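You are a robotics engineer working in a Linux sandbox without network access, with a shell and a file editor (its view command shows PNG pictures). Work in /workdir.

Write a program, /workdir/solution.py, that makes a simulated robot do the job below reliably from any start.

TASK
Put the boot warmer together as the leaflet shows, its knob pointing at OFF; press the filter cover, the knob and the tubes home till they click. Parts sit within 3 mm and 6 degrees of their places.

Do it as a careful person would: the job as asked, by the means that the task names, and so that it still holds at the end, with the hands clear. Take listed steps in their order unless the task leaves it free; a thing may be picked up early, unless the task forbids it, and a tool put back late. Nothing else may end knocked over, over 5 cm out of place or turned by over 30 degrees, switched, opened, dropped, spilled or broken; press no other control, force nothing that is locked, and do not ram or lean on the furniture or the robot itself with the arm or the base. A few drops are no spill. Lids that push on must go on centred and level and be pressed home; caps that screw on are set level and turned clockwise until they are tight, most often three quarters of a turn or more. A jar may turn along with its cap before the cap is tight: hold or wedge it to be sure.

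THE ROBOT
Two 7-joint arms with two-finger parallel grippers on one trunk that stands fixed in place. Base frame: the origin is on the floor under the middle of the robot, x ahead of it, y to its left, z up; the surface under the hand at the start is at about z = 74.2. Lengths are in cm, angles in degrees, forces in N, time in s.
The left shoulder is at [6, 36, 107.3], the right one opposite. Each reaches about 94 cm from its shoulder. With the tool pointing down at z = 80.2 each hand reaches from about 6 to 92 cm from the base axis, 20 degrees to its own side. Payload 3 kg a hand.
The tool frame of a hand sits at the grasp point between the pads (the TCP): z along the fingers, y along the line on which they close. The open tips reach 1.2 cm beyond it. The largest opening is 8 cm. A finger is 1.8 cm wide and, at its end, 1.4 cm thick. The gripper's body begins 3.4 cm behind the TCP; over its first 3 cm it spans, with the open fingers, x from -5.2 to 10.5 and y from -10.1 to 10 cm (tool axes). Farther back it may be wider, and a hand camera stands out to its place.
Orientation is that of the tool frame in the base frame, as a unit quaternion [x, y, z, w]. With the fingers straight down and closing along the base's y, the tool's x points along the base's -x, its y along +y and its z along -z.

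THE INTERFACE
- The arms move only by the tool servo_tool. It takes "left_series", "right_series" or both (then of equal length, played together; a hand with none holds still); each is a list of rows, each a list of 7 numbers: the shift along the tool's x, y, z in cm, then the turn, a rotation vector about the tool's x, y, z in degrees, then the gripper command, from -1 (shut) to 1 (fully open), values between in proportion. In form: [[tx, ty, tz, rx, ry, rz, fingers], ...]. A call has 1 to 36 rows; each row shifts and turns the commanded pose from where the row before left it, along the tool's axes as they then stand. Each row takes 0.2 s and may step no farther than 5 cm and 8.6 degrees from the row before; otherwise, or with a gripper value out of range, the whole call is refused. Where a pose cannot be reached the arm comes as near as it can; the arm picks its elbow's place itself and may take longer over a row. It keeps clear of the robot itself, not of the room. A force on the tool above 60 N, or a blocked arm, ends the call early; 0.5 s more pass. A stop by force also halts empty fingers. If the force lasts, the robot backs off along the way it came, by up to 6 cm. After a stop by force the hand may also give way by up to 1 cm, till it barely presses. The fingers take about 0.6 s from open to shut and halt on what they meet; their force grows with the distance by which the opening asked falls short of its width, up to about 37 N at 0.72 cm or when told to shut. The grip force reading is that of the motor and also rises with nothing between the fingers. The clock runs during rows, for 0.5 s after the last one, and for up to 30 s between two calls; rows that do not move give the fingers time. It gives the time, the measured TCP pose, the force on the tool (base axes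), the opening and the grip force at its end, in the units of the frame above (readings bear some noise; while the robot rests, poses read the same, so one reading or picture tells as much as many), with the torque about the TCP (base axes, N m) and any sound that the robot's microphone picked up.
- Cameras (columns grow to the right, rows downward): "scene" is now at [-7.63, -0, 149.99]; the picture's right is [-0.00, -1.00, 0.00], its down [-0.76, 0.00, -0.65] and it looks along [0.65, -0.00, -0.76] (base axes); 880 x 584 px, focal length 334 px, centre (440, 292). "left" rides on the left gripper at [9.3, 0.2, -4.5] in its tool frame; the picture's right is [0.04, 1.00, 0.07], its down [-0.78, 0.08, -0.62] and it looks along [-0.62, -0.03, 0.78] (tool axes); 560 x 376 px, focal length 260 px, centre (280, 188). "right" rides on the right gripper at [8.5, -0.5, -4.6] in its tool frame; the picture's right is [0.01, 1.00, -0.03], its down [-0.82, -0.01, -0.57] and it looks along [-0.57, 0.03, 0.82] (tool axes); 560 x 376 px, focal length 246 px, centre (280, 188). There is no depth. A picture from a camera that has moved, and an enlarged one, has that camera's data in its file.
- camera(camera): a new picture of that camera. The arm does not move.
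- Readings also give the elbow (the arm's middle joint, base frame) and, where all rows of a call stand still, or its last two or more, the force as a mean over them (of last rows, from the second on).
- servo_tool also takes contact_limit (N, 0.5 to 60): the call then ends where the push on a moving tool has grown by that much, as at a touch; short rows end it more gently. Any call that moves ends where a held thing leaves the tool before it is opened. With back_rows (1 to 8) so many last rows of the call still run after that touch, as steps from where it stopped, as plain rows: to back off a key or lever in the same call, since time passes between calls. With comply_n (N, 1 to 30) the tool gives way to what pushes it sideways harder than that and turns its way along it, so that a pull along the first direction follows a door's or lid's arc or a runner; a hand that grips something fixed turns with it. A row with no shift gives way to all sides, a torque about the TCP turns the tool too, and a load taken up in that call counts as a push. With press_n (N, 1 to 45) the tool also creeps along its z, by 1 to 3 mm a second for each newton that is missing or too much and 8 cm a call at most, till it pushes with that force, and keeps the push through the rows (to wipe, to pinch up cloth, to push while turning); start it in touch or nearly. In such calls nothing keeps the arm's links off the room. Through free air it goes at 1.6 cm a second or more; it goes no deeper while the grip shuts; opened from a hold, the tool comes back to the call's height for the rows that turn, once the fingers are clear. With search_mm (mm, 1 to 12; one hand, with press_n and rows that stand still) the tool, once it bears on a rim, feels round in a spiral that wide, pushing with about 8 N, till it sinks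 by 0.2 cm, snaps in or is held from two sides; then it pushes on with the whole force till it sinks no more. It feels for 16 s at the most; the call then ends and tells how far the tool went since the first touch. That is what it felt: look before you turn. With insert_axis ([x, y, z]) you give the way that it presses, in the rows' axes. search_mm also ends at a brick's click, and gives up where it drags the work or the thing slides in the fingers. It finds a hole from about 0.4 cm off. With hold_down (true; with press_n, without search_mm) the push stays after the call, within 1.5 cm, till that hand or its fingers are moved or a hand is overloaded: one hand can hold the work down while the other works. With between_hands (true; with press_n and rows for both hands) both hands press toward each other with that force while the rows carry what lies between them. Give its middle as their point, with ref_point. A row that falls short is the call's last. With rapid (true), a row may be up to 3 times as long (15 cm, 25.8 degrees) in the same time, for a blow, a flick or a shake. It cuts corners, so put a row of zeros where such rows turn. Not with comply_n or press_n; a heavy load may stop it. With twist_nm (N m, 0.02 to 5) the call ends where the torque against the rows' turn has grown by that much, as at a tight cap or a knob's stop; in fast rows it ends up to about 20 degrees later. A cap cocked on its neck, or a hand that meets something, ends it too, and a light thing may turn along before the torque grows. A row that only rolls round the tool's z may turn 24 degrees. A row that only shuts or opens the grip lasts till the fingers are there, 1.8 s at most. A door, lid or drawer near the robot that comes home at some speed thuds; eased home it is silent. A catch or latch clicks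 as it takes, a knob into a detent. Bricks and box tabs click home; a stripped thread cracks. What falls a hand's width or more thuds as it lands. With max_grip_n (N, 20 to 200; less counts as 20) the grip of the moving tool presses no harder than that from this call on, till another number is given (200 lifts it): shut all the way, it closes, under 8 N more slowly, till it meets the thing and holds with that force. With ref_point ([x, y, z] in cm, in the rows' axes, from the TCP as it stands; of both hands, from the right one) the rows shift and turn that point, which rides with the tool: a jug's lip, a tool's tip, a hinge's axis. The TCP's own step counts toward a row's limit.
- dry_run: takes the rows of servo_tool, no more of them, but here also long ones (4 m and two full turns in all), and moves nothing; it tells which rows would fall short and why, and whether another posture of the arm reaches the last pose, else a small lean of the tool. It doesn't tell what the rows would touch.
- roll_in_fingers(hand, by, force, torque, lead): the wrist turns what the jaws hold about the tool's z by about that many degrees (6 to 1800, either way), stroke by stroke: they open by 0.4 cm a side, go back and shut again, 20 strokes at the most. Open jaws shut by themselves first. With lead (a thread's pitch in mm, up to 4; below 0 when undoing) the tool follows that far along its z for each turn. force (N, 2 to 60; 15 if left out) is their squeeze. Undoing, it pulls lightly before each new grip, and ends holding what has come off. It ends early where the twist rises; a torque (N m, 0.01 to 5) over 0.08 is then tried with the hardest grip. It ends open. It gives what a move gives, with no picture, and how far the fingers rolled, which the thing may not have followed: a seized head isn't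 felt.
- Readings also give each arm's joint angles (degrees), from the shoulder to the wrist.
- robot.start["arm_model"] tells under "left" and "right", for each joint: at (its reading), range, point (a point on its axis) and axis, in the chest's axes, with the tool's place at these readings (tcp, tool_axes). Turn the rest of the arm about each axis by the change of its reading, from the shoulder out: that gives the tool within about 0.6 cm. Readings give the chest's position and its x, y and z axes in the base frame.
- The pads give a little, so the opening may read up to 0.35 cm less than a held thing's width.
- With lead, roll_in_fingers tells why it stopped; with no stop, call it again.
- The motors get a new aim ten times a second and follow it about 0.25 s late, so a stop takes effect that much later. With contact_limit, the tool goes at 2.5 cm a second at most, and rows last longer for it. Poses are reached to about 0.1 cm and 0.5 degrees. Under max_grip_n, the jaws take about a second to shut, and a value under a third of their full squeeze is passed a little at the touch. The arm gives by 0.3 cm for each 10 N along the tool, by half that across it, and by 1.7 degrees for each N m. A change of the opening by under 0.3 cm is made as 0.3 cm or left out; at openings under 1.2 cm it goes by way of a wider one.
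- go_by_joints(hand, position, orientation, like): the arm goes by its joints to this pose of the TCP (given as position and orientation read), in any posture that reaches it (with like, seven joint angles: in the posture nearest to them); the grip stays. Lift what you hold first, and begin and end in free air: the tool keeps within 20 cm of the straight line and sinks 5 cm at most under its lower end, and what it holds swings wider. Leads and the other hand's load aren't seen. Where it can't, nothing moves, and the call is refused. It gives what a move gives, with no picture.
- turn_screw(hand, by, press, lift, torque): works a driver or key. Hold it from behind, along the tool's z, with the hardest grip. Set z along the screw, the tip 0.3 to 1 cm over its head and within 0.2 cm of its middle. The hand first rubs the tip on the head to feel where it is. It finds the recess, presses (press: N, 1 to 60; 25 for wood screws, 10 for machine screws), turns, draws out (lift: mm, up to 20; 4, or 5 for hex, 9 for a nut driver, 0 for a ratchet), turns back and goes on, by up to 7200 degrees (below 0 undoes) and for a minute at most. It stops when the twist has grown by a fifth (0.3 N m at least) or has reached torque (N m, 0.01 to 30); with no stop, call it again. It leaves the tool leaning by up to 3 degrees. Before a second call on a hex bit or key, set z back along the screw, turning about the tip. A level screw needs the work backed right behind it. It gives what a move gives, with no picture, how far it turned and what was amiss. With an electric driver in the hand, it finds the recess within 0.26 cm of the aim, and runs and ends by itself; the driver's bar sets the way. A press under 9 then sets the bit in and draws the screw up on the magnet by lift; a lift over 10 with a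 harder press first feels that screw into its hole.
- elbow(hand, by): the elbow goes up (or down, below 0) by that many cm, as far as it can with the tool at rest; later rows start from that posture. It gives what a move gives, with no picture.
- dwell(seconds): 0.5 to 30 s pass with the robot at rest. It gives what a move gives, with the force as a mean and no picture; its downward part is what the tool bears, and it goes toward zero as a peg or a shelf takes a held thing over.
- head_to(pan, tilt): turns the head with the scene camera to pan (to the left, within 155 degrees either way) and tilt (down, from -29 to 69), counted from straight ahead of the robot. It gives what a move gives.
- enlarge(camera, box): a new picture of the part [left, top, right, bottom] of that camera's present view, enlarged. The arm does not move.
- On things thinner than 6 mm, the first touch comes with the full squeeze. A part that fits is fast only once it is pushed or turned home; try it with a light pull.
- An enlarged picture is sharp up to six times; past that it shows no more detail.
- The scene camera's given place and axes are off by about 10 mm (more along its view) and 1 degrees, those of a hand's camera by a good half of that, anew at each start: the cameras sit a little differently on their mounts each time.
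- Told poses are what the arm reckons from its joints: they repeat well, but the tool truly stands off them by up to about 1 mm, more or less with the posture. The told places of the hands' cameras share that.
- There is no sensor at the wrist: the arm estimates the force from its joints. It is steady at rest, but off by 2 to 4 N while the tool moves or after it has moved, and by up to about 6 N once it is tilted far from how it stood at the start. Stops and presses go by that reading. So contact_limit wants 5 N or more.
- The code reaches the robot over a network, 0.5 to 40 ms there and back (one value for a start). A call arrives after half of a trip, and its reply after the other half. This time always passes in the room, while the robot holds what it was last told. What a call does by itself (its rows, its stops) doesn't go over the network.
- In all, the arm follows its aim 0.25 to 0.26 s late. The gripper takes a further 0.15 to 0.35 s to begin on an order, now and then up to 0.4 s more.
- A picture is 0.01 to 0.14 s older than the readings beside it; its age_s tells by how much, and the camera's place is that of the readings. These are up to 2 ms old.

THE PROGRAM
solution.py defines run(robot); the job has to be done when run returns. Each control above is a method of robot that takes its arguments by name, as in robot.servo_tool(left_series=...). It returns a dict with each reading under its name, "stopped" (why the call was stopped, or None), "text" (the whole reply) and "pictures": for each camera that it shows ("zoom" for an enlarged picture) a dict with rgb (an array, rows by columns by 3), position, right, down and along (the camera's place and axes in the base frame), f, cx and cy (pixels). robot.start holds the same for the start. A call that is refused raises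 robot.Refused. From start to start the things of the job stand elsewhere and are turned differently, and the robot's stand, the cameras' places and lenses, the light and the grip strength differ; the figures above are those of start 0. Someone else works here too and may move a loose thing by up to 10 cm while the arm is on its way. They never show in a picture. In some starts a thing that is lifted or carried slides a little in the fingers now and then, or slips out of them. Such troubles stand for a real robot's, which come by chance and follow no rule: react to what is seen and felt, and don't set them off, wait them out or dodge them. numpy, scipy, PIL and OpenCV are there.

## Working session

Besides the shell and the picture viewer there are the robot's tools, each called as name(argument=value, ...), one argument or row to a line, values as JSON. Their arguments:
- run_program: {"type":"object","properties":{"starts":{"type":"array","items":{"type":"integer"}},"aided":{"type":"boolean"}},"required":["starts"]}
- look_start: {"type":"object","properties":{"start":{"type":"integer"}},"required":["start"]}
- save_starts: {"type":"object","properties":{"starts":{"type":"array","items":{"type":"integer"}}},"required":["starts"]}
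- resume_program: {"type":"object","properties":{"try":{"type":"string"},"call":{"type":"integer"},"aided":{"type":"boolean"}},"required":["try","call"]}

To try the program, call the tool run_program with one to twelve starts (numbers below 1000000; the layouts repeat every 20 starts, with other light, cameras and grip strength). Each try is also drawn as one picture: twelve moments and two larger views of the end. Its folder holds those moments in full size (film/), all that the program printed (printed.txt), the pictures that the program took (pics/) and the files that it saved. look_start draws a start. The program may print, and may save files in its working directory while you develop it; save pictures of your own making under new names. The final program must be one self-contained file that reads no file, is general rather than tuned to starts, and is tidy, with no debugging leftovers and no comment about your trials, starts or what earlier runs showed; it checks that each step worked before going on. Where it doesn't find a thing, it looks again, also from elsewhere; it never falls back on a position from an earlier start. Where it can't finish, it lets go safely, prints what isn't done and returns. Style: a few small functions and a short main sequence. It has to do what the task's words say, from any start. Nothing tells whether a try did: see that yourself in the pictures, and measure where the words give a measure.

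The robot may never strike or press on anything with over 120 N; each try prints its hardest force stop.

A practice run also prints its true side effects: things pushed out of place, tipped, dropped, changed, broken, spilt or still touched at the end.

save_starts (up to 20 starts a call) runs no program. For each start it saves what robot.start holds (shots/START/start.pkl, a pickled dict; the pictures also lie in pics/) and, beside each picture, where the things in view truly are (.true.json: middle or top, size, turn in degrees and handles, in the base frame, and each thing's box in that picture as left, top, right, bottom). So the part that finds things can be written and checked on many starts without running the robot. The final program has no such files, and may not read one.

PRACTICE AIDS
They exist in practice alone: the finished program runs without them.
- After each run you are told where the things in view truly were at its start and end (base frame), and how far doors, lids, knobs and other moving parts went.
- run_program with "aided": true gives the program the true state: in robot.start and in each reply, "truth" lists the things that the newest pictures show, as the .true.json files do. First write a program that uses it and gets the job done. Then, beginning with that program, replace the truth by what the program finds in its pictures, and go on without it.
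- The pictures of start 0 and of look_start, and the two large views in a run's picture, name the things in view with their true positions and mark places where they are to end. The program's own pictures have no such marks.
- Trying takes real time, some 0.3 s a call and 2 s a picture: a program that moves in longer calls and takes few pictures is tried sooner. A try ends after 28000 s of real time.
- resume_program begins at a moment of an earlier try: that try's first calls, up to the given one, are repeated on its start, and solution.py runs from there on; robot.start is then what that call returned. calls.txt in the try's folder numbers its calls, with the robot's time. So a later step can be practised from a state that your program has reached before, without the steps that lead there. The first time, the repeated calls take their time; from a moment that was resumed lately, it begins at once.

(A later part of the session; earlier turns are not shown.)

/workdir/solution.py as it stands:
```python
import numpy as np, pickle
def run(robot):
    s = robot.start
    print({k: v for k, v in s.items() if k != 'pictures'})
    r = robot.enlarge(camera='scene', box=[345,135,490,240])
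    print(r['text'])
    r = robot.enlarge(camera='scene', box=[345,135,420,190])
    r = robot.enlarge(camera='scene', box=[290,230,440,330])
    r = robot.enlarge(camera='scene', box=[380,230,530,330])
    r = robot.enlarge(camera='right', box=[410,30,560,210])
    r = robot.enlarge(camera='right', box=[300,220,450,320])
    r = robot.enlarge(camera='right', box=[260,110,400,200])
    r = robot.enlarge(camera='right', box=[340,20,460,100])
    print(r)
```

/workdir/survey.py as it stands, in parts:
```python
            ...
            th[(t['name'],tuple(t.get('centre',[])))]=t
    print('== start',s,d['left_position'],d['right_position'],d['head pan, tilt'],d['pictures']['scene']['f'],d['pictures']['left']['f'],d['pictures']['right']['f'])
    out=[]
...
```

View /workdir/pics/all0.png

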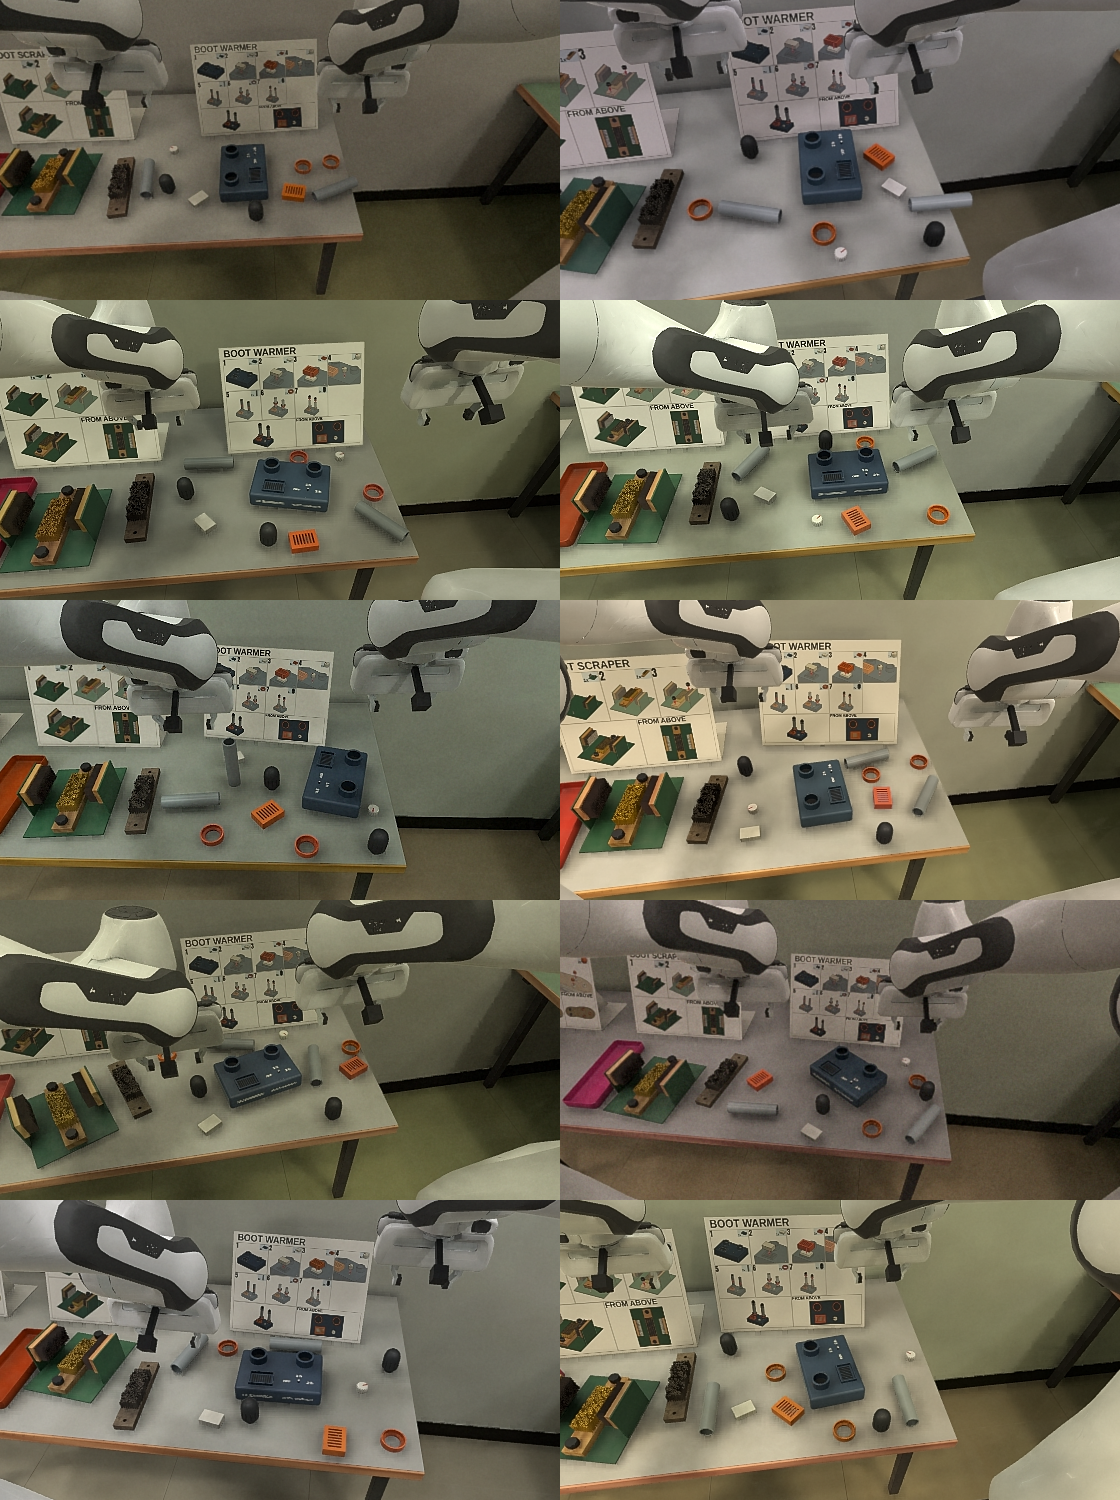

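View /workdir/pics/all1.png

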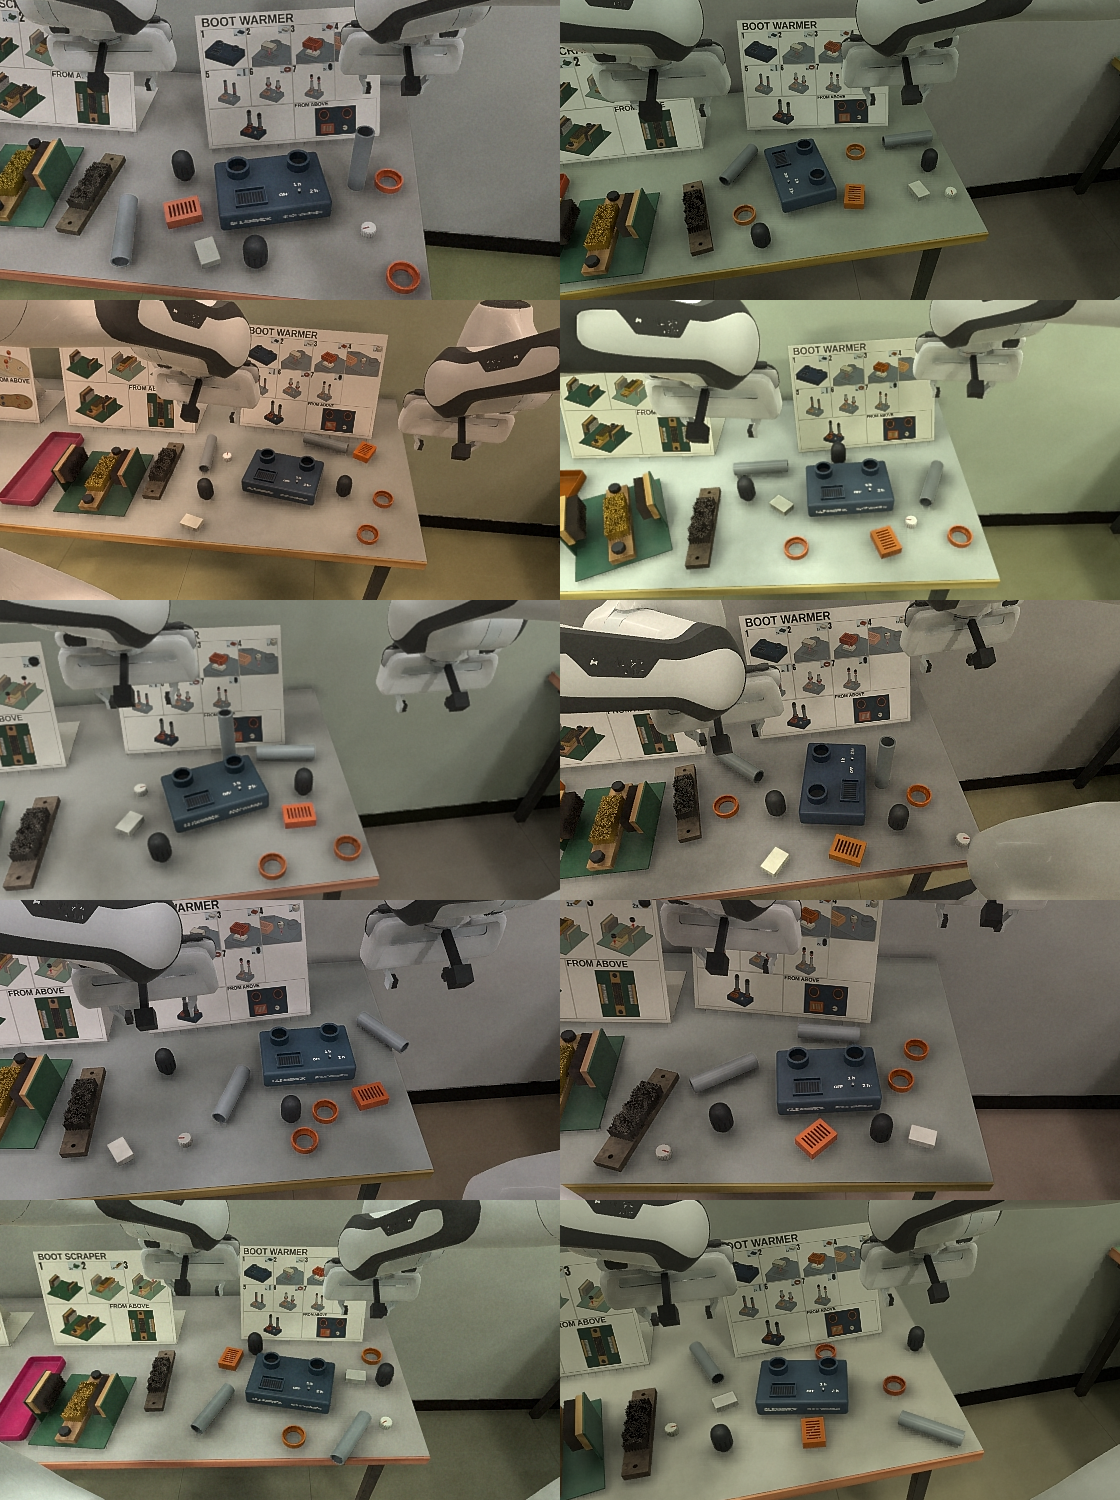

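```bash
mkdir -p /workdir/dev; cd /workdir; cat > dev/lib0.py <<'EOF'
import numpy as np, pickle, time
from scipy.spatial.transform import Rotation as Rot
def rot(axis, deg):
    a = np.eye(3)['xyz'.index(axis)] if isinstance(axis, str) else np.asarray(axis, float)
    return Rot.from_rotvec(a / np.linalg.norm(a) * np.radians(deg)).as_matrix()
def unit(v):
    v = np.asarray(v, float); return v / np.linalg.norm(v)
DOWN = np.diag([-1.0, 1, -1])
def down(yaw, pitch=0): return rot('z', yaw) @ DOWN @ rot('y', pitch)
class Bot:
    def __init__(s, robot):
        s.r = robot; s.s = dict(robot.start); s.g = {'left': 1.0, 'right': 1.0}; s.n = 0; s.log = []; s.truth = robot.start.get('truth')
    def take(s, rep):
        s.n += 1
        s.s.update({k: v for k, v in rep.items()})
        if rep.get('truth'): s.truth = rep['truth']
        return rep
    def pose(s, h):
        return np.array(s.s[h + '_position']), Rot.from_quat(s.s[h + '_orientation']).as_matrix()
    def rows(s, h, p, R, step=3, turn=7):
        p0, R0 = s.pose(h)
        p = p0 if p is None else np.asarray(p, float); R = R0 if R is None else R
        w = Rot.from_matrix(R0.T @ R).as_rotvec()
        n = int(max(1, np.ceil(np.linalg.norm(p - p0) / step), np.ceil(np.degrees(np.linalg.norm(w)) / turn)))
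        return [[*((R0 @ Rot.from_rotvec(w * i / n).as_matrix()).T @ (p - p0) / n), *np.degrees(w / n), s.g[h]] for i in range(n)]
    def servo(s, h, rows, **kw):
        rows = [[float(x) for x in r] for r in rows]
        for i in range(0, len(rows), 36):
            rep = s.take(s.r.servo_tool(**{h + '_series': rows[i:i + 36]}, **kw))
            extra = [l for l in rep['text'].split('\n') if not l.startswith(('left_', 'right_', 'chest', 'head', 'time'))]
            print(s.n, h, rep['time_s'], rep[h + '_position'], rep[h + '_ft_force'], 'w', rep[h + '_grip_width'], rep[h + '_gripper_force'], rep['stopped'], extra, list(rep['pictures']))
            if rep['stopped']: break
        return rep
    def move(s, h, p=None, R=None, step=3, turn=7, **kw):
        return s.servo(h, s.rows(h, p, R, step, turn), **kw)
    def grip(s, h, width, **kw):
        s.g[h] = width / 4 - 1
        return s.servo(h, [[0] * 6 + [s.g[h]]] * 2, **kw)
    def still(s, h, n, **kw):
        return s.servo(h, [[0] * 6 + [s.g[h]]] * n, **kw)
    def keep(s, name, pic):
        s.log.append(dict(name=name, pic=pic, left=s.pose('left'), right=s.pose('right'), truth=s.truth, state={k: v for k, v in s.s.items() if k not in ('pictures',)}))
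        pickle.dump(s.log, open('log.pkl', 'wb'))
    def shot(s, cam, name=''):
        pic = s.take(s.r.camera(camera=cam))['pictures'][cam]; s.keep(name, pic); return pic
    def zoom(s, cam, pic, point, radius, name=''):
        d = np.asarray(point) - pic['position']; z = d @ pic['along']
        u = pic['cx'] + pic['f'] * (d @ pic['right']) / z; v = pic['cy'] + pic['f'] * (d @ pic['down']) / z
        H, W = pic['rgb'].shape[:2]
        r = min(pic['f'] * radius / z, H / 2); rw = r * W / H
        u = np.clip(u, rw, W - rw); v = np.clip(v, r, H - r)
        z = s.take(s.r.enlarge(camera=cam, box=[int(u - rw), int(v - r), int(u + rw), int(v + r)]))['pictures']['zoom']
        s.keep(name, z); return z
    def find(s, name, truth=None):
        return [t for t in (truth or s.truth) if t['name'].endswith(name)]
EOF
cat > dev/e1.py <<'EOF'
def run(robot):
    b = Bot(robot)
    cam = robot.start['pictures']['scene']['position']
    b.move('left', [45, 45, 112])
    p = np.array([48, -8, 104.])
    v = unit(cam - p)
    h = 'right'
    # side view: tool y toward the camera
    y = v; z = unit(np.array([0, 0, -1.]) + v[2] * v); R = np.c_[np.cross(y, z), y, z]
    b.move(h, p, down(0))
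    print(robot.dry_run(right_series=[[float(x) for x in r] for r in b.rows(h, p, R)])['text'])
    b.move(h, p, R)
    pic = b.shot('scene'); b.zoom('scene', pic, p - 8 * z, 16, 'side'); b.zoom('scene', pic, p - 3 * z + 3*R[:,0], 7, 'side2')
    x = v; R = np.c_[x, np.cross(z, x), z]
    b.move(h, p, R)
    pic = b.shot('scene'); b.zoom('scene', pic, p - 8 * z, 16, 'front'); b.zoom('scene', pic, p - 3 * z, 8, 'front2')
    b.shot('right', 'open')
    b.grip(h, 3.3)
    b.zoom('scene', pic, p - 3 * z, 8, 'front3')
    b.shot('right', 'half')
    b.grip(h, 0)
    b.zoom('scene', pic, p - 3 * z, 8, 'front4')
    b.shot('right', 'shut')
    y = -v; R = np.c_[np.cross(y, z), y, z]
    b.move(h, p, R)
    pic = b.shot('scene'); b.zoom('scene', pic, p - 8 * z, 16, 'sideb')
    print(b.s['text'])
    print(robot.dry_run(right_series=[[0,0,80,0,0,0,1],[0,0,0,0,0,170,1]]))
EOF
cat dev/lib0.py dev/e1.py > solution.py
```

```text
(no output)
```

run_program(
  starts=[3],
)

```text
start 3: the program ran to its end; ended at 19 s after 22 calls; force stops 0; side effects: none; picture: runs/003_start3/film.png
truly, at the start (base frame, cm): boot warmer base middle [66.4, -16.6, 77.0], turned -93.0 degrees; felt filter middle [63.1, 7.5, 74.2], turned -130.0 degrees; drip cup middle [48.5, -38.6, 74.1], turned 119.0 degrees; nozzle middle [57.3, 16.5, 76.9], turned -128.0 degrees; drip cup middle [80.8, -25.4, 74.1], turned 111.0 degrees; nozzle middle [81.0, -12.4, 76.9], turned 53.0 degrees; filter cover middle [50.1, -16.1, 74.4], turned -161.0 degrees; timer knob middle [51.8, -5.9, 74.2], turned 132.0 degrees; air tube middle [77.1, 11.1, 75.1], turned 54.0 degrees; air tube middle [70.3, -38.9, 75.1], turned 21.0 degrees; worn sole brush middle [67.5, 23.9, 75.4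], turned -96.0 degrees
truly, at the end (base frame, cm): boot warmer base middle [66.4, -16.6, 77.0], turned -93.0 degrees; felt filter middle [63.1, 7.5, 74.2], turned -130.0 degrees; drip cup middle [48.5, -38.6, 74.1], turned 119.0 degrees; nozzle middle [57.3, 16.5, 76.9], turned -128.0 degrees; drip cup middle [80.8, -25.4, 74.1], turned 111.0 degrees; nozzle middle [81.0, -12.4, 76.9], turned 53.0 degrees; filter cover middle [50.1, -16.1, 74.4], turned -161.0 degrees; timer knob middle [51.8, -5.9, 74.2], turned 132.0 degrees; air tube middle [77.1, 11.1, 75.1], turned 54.0 degrees; air tube middle [70.3, -38.9, 75.1], turned 21.0 degrees; thumb nut middle [55.8, 44.7, 76.7], turned -98.0 degrees; boot scraper middle [65.4, 43.2, 78.0], turned -98.0 degrees; new sole brush middle [65.4, 43.2, 76.1], turned -98.0 degrees
1 left 3.8 [44.92, 45.09, 112.04] [-0.7, -2.4, -1.0] w 7.99 0.0 None ["left joints allow a turn about the tool's z of: [250.0, -190.0]"] []
2 right 5.9 [47.97, -7.99, 104.03] [-0.1, -1.0, 1.8] w 7.99 0.1 None ["right joints allow a turn about the tool's z of: [90.0, -240.0]"] []
every row is in reach
3 right 9.0 [47.98, -7.97, 104.09] [-3.1, 0.8, -2.0] w 7.99 0.0 None ["right joints allow a turn about the tool's z of: [180.0, -150.0]"] []
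7 right 12.3 [48.07, -8.05, 103.98] [-3.8, 1.1, -0.8] w 7.99 0.0 None ["right joints allow a turn about the tool's z of: [90.0, -240.0]"] []
12 right 13.9 [48.07, -8.04, 104.0] [-2.2, 1.1, -0.4] w 3.35 0.1 None ["right joints allow a turn about the tool's z of: [90.0, -240.0]"] []
15 right 15.5 [48.07, -8.04, 104.0] [-2.2, 1.1, -0.4] w 0.0 26.5 None ["right joints allow a turn about the tool's z of: [90.0, -240.0]"] []
18 right 18.8 [48.04, -7.96, 104.01] [-2.3, 1.7, -1.3] w 0.0 26.5 None ["right joints allow a turn about the tool's z of: [0.0, -330.0]"] []
3.58 times; it has an f, cx and cy of its own
{'stopped': None, 'text': "right hand would fall short: row 1, 2 (row 1: the arm would meet the robot's body; short by 33.4 cm and 0.0 degrees; no clear posture reaches the last pose from here)", 'right hand would fall short': "row 1, 2 (row 1: the arm would meet the robot's body; short by 33.4 cm and 0.0 degrees; no clear posture reaches the last pose from here)", 'pictures': {}}
```

```bash
cd /workdir; ls runs/003_start3; cat > dev/viz.py <<'EOF'
import numpy as np, pickle, cv2
from PIL import Image
def proj(pic, P):
    d = np.asarray(P) - pic['position']; z = d @ pic['along']
    return np.stack([pic['cx'] + pic['f'] * (d @ pic['right']) / z, pic['cy'] + pic['f'] * (d @ pic['down']) / z], -1) - 0.5
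def rect(pic, o, ex, ey, xr, yr, k=25, grid=1, gain=1.0):
    X, Y = np.meshgrid(np.arange(xr[0], xr[1], 1 / k), np.arange(yr[0], yr[1], 1 / k))
    uv = proj(pic, o + X[..., None] * ex + Y[..., None] * ey).astype(np.float32)
    im = cv2.remap(pic['rgb'], uv[..., 0], uv[..., 1], cv2.INTER_CUBIC)
    im = np.clip(im * gain, 0, 255).astype(np.uint8)
    if grid:
        ov = im.copy()
        for x in np.arange(np.ceil(xr[0]/grid)*grid, xr[1], grid):
            c = int(round((x - xr[0]) * k)); cv2.line(ov, (c, 0), (c, im.shape[0]), (255, 0, 0) if x == 0 else (0, 255, 255), 1)
        for y in np.arange(np.ceil(yr[0]/grid)*grid, yr[1], grid):
            c = int(round((y - yr[0]) * k)); cv2.line(ov, (0, c), (im.shape[1], c), (255, 0, 0) if y == 0 else (0, 255, 255), 1)
        im = cv2.addWeighted(im, .75, ov, .25, 0)
        for x in np.arange(np.ceil(xr[0]/grid)*grid, xr[1], grid): cv2.putText(im, f'{x:g}', (int((x - xr[0]) * k), 10), 0, .35, (255, 255, 0))
        for y in np.arange(np.ceil(yr[0]/grid)*grid, yr[1], grid): cv2.putText(im, f'{y:g}', (0, int((y - yr[0]) * k)), 0, .35, (255, 255, 0))
    return im
def sheet(ims, cols, path, scale=1):
    H = max(i.shape[0] for i in ims); W = max(i.shape[1] for i in ims)
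    rows = -(-len(ims) // cols); out = np.zeros((rows * H, cols * W, 3), np.uint8)
    for k, i in enumerate(ims):
        if i.ndim == 2: i = np.dstack([i]*3)
        out[k // cols * H:k // cols * H + i.shape[0], k % cols * W:k % cols * W + i.shape[1]] = i
    if scale != 1: out = cv2.resize(out, None, fx=scale, fy=scale, interpolation=cv2.INTER_AREA if scale<1 else cv2.INTER_CUBIC)
    Image.fromarray(out).save(path)
EOF
cat > dev/t.py <<'EOF'
from viz import *
L = {e['name']: e for e in pickle.load(open('/workdir/runs/003_start3/log.pkl','rb'))}
ims=[]
for n,ax in [('side',0),('front',1),('sideb',0),('front3',1)]:
    e=L[n]; p,R=e['right']
    ims.append(rect(e['pic'],p,R[:,ax],R[:,2],(-14,14),(-22,4),k=25,grid=2))
sheet(ims,2,'/workdir/pics/a.png')
sheet([L[n]['pic']['rgb'] for n in ['open','half','shut']],2,'/workdir/pics/b.png')
EOF
cd dev; python3 t.py
```

```text
calls.txt
film
film.png
log.pkl
pics
printed.txt
solution.py
```

View /workdir/pics/a.png

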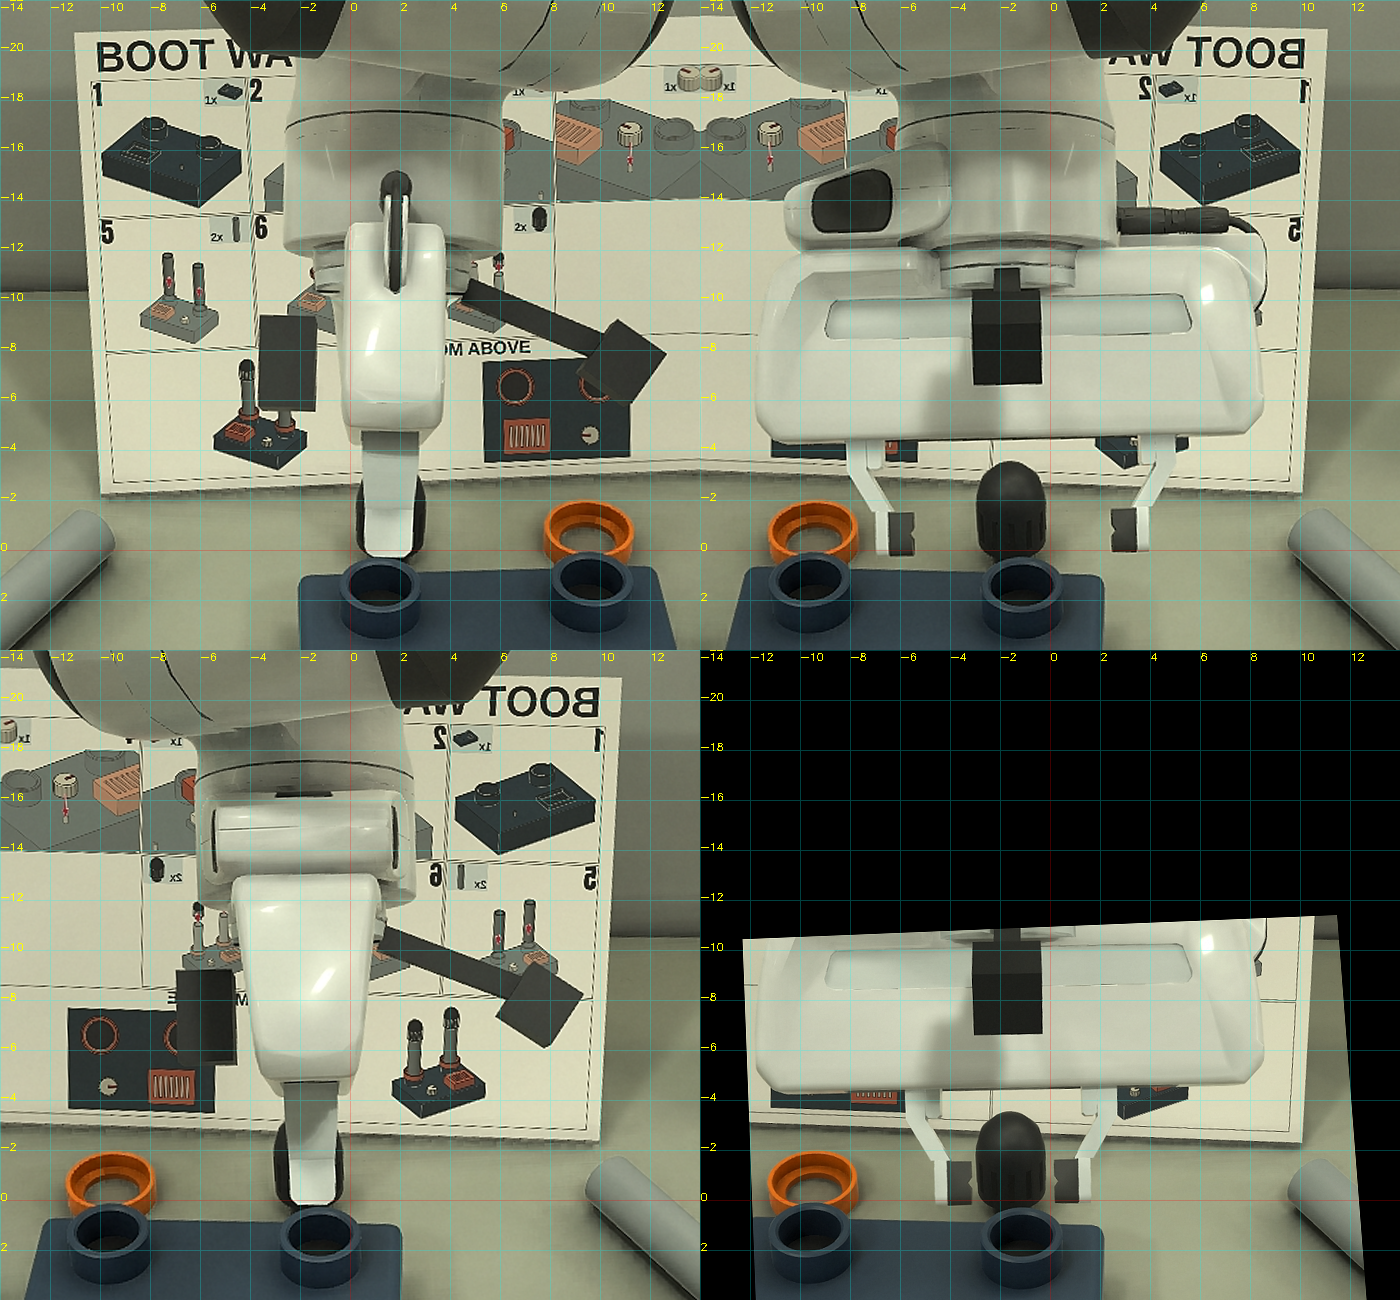

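View /workdir/pics/b.png

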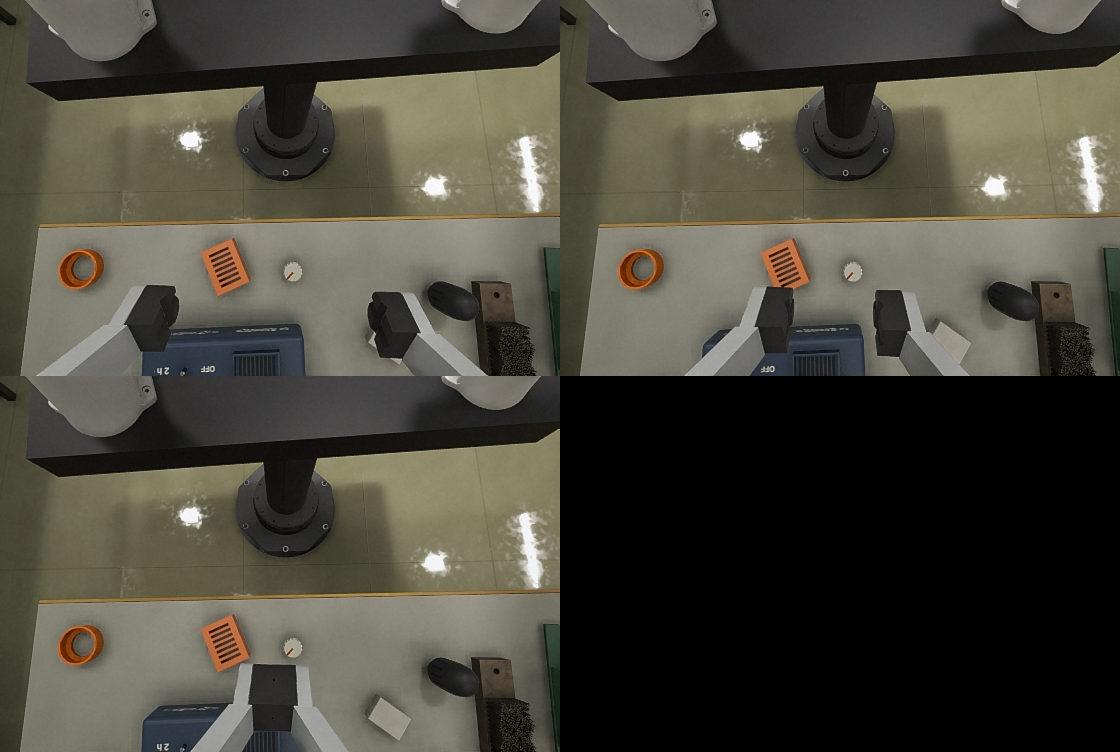

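```bash
cd /workdir; cat >> dev/lib0.py <<'EOF'
    def view(s, h, target, R, dist, radius, name='', full=False):
        pic = s.r.start['pictures'][h]
        p0 = np.array(s.r.start[h + '_position']); R0 = Rot.from_quat(s.r.start[h + '_orientation']).as_matrix()
        c = R0.T @ (pic['position'] - p0); a = R0.T @ pic['along']
        s.move(h, np.asarray(target) - R @ (c + a * dist), R)
        return s.look(h, target, radius, name)
    def look(s, h, target, radius, name=''):
        pic = s.r.start['pictures'][h]
        p0 = np.array(s.r.start[h + '_position']); R0 = Rot.from_quat(s.r.start[h + '_orientation']).as_matrix()
        p, R = s.pose(h); D = R @ R0.T
        now = dict(pic, position=p + D @ (pic['position'] - p0), **{k: D @ pic[k] for k in ('right', 'down', 'along')})
        return s.zoom(h, now, target, radius, name)
EOF
cat > dev/e2.py <<'EOF'
def run(robot):
    b = Bot(robot); T = b.truth
    b.move('left', [40, 50, 115])
    h = 'right'
    c = np.array(b.find('base')[0]['centre'])
    for yaw, pitch in [(0, 0), (0, 25), (-45, 10), (-90, 0), (-90, 25), (45, -20), (90, 0), (90, 25)]:
        b.view(h, c, down(yaw, pitch), 29, 12, f'base{yaw}_{pitch}')
        if (yaw, pitch) in [(0, 0), (0, 25), (-90, 25), (45, -20)]:
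            b.look(h, c + [-3.7, -4.5, 2], 2, f'pin{yaw}_{pitch}')
            b.look(h, c + [-3.3, 4.5, 2], 4, f'frame{yaw}_{pitch}')
            b.look(h, c + [3.7, 6, 3], 4, f'sock{yaw}_{pitch}')
    for name, k, rad in [('cover', 0, 4.5), ('knob', 0, 2), ('cup', 0, 4), ('filter', 0, 4), ('tube', 1, 8)]:
        c = np.array(b.find(name, T)[k]['centre'])
        for yaw, pitch in [(0, -15), (50, 25)]:
            b.view(h, c, down(yaw, pitch), 27, rad, f'{name}{yaw}_{pitch}')
    b.move(h, [50, -35, 110], down(0))
    c = np.array(b.find('nozzle', T)[0]['centre'])
    for yaw, pitch in [(0, -25), (-50, 15)]:
        b.view('left', c, down(yaw, pitch), 27, 5, f'nozzle{yaw}_{pitch}')
EOF
cat dev/lib0.py dev/e2.py > solution.py
```

```text
(no output)
```

run_program(
  starts=[3],
  aided=true,
)

```text
start 3: the program ran to its end; ended at 60 s after 54 calls; force stops 0; side effects: none; picture: runs/004_start3/film.png
truly, at the start (base frame, cm): boot warmer base middle [66.4, -16.6, 77.0], turned -93.0 degrees; felt filter middle [63.1, 7.5, 74.2], turned -130.0 degrees; drip cup middle [48.5, -38.6, 74.1], turned 119.0 degrees; nozzle middle [57.3, 16.5, 76.9], turned -128.0 degrees; drip cup middle [80.8, -25.4, 74.1], turned 111.0 degrees; nozzle middle [81.0, -12.4, 76.9], turned 53.0 degrees; filter cover middle [50.1, -16.1, 74.4], turned -161.0 degrees; timer knob middle [51.8, -5.9, 74.2], turned 132.0 degrees; air tube middle [77.1, 11.1, 75.1], turned 54.0 degrees; air tube middle [70.3, -38.9, 75.1], turned 21.0 degrees; worn sole brush middle [67.5, 23.9, 75.4], turned -96.0 degrees
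truly, at the end (base frame, cm): boot warmer base middle [66.4, -16.6, 77.0], turned -93.0 degrees; felt filter middle [63.1, 7.5, 74.2], turned -130.0 degrees; drip cup middle [48.5, -38.6, 74.1], turned 119.0 degrees; nozzle middle [57.3, 16.5, 76.9], turned -128.0 degrees; drip cup middle [80.8, -25.4, 74.1], turned 111.0 degrees; nozzle middle [81.0, -12.4, 76.9], turned 53.0 degrees; filter cover middle [50.1, -16.1, 74.4], turned -161.0 degrees; timer knob middle [51.8, -5.9, 74.2], turned 132.0 degrees; air tube middle [77.1, 11.1, 75.1], turned 54.0 degrees; air tube middle [70.3, -38.9, 75.1], turned 21.0 degrees; worn sole brush middle [67.5, 23.9, 75.4], turned -96.0 degrees; boot scraper middle [65.4, 43.2, 78.0], turned -98.0 degrees; thumb nut middle [55.8, 44.7, 76.7], turned -98.0 degrees; new sole brush middle [65.4, 43.2, 76.1], turned -98.0 degrees; thumb nut middle [74.9, 41.8, 76.7], turned -98.0 degrees
-1.7, 0.8, -0.4] w 7.99 0.1 None ["right joints allow a turn about the tool's z of: [40.0, -340.0]"] []
21 right 17.7 [57.62, -25.65, 93.95] [-0.8, 0.7, 0.8] w 7.99 0.1 None ["right joints allow a turn about the tool's z of: [180.0, -150.0]"] []
26 right 19.8 [66.58, -22.68, 97.27] [-1.2, 1.0, -0.4] w 7.99 0.0 None ["right joints allow a turn about the tool's z of: [200.0, -140.0]"] []
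28 right 21.3 [66.62, -13.49, 97.87] [-0.8, -0.1, 0.1] w 7.99 0.2 None ["right joints allow a turn about the tool's z of: [180.0, -160.0]"] []
30 right 24.7 [40.5, -16.49, 91.12] [0.5, 0.8, 1.1] w 7.99 0.0 None ["right joints allow a turn about the tool's z of: [130.0, -270.0]"] []
32 right 27.2 [52.34, -13.64, 93.26] [-1.2, -0.2, -0.8] w 7.99 0.0 None ["right joints allow a turn about the tool's z of: [140.0, -200.0]"] []
34 right 29.9 [42.06, -6.13, 90.78] [-0.4, 0.6, -0.6] w 7.99 0.0 None ["right joints allow a turn about the tool's z of: [50.0, -270.0]"] []
36 right 32.4 [54.12, -3.54, 93.11] [-2.5, -0.1, 0.0] w 7.99 0.0 None ["right joints allow a turn about the tool's z of: [130.0, -230.0]"] []
38 right 36.1 [38.76, -38.73, 90.6] [-1.2, 0.7, -2.0] w 7.99 0.0 None ["right joints allow a turn about the tool's z of: [80.0, -30.0]"] []
40 right 38.7 [50.73, -36.37, 93.11] [-2.3, 1.7, -3.1] w 7.99 0.1 None ["right joints allow a turn about the tool's z of: [210.0, -170.0]"] []
42 right 42.3 [53.2, 7.43, 90.76] [-2.3, 1.1, -2.0] w 7.99 0.0 None ["right joints allow a turn about the tool's z of: [110.0, -270.0]"] []
44 right 44.9 [63.37, 9.45, 92.83] [-1.5, -1.4, -2.0] w 7.99 0.1 None ['right hand out of reach, approached as far as the arm can: row 9 (row 9: the arm is stretched; short by 0.8 cm and 4.0 degrees)', "right joints allow a turn about the tool's z of: [130.0, -200.0]"] []
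46 right 49.1 [60.72, -39.05, 91.9] [0.5, 2.6, 0.5] w 7.99 0.0 None ["right joints allow a turn about the tool's z of: [170.0, -200.0]"] []
48 right 51.6 [72.58, -36.61, 94.01] [-1.5, 2.3, -1.4] w 7.99 0.1 None ["right joints allow a turn about the tool's z of: [190.0, -170.0]"] []
50 right 54.2 [49.97, -34.96, 110.02] [0.4, 1.5, -2.2] w 7.99 0.1 None ["right joints allow a turn about the tool's z of: [110.0, -260.0]"] []
51 left 57.7 [44.34, 14.96, 91.69] [0.9, 1.3, 0.7] w 7.99 0.0 None ["left joints allow a turn about the tool's z of: [290.0, -130.0]"] []
53 left 60.3 [55.95, 15.83, 96.39] [-0.2, -0.5, -0.2] w 7.99 0.1 None ["left joints allow a turn about the tool's z of: [220.0, -140.0]"] []
```

```bash
cd /workdir/dev; cat > t.py <<'EOF'
from viz import *
L = pickle.load(open('/workdir/runs/004_start3/log.pkl','rb'))
print([e['name'] for e in L])
print([ (t['name'],t['size']) for t in L[0]['truth']])
f=lambda e: np.ascontiguousarray(e['pic']['rgb'][::-1,::-1])
sheet([f(e) for e in L if e['name'].startswith(('pin','frame','sock'))],3,'/workdir/pics/a.png')
sheet([f(e) for e in L[20:]],3,'/workdir/pics/b.png')
sheet([f(e) for e in L if e['name'].startswith(('base'))],3,'/workdir/pics/c.png',0.7)
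EOF
python3 t.py
```

```text
['base0_0', 'pin0_0', 'frame0_0', 'sock0_0', 'base0_25', 'pin0_25', 'frame0_25', 'sock0_25', 'base-45_10', 'base-90_0', 'base-90_25', 'pin-90_25', 'frame-90_25', 'sock-90_25', 'base45_-20', 'pin45_-20', 'frame45_-20', 'sock45_-20', 'base90_0', 'base90_25', 'cover0_-15', 'cover50_25', 'knob0_-15', 'knob50_25', 'cup0_-15', 'cup50_25', 'filter0_-15', 'filter50_25', 'tube0_-15', 'tube50_25', 'nozzle0_-25', 'nozzle-50_15']
[('boot warmer base', [21.9, 15.0, 7.4]), ('felt filter', [5.4, 3.6, 1.8]), ('drip cup', [5.8, 5.8, 1.7]), ('nozzle', [4.4, 4.4, 7.2]), ('drip cup', [5.8, 5.8, 1.7]), ('nozzle', [4.4, 4.4, 7.2]), ('filter cover', [7.0, 5.2, 2.3]), ('timer knob', [2.9, 2.9, 1.8]), ('air tube', [3.6, 3.6, 15.0]), ('air tube', [3.6, 3.6, 15.0]), ('leaflet', [42.0, 19.3, 26.5]), ('thumb nut', [2.7, 2.7, 1.9])]
```

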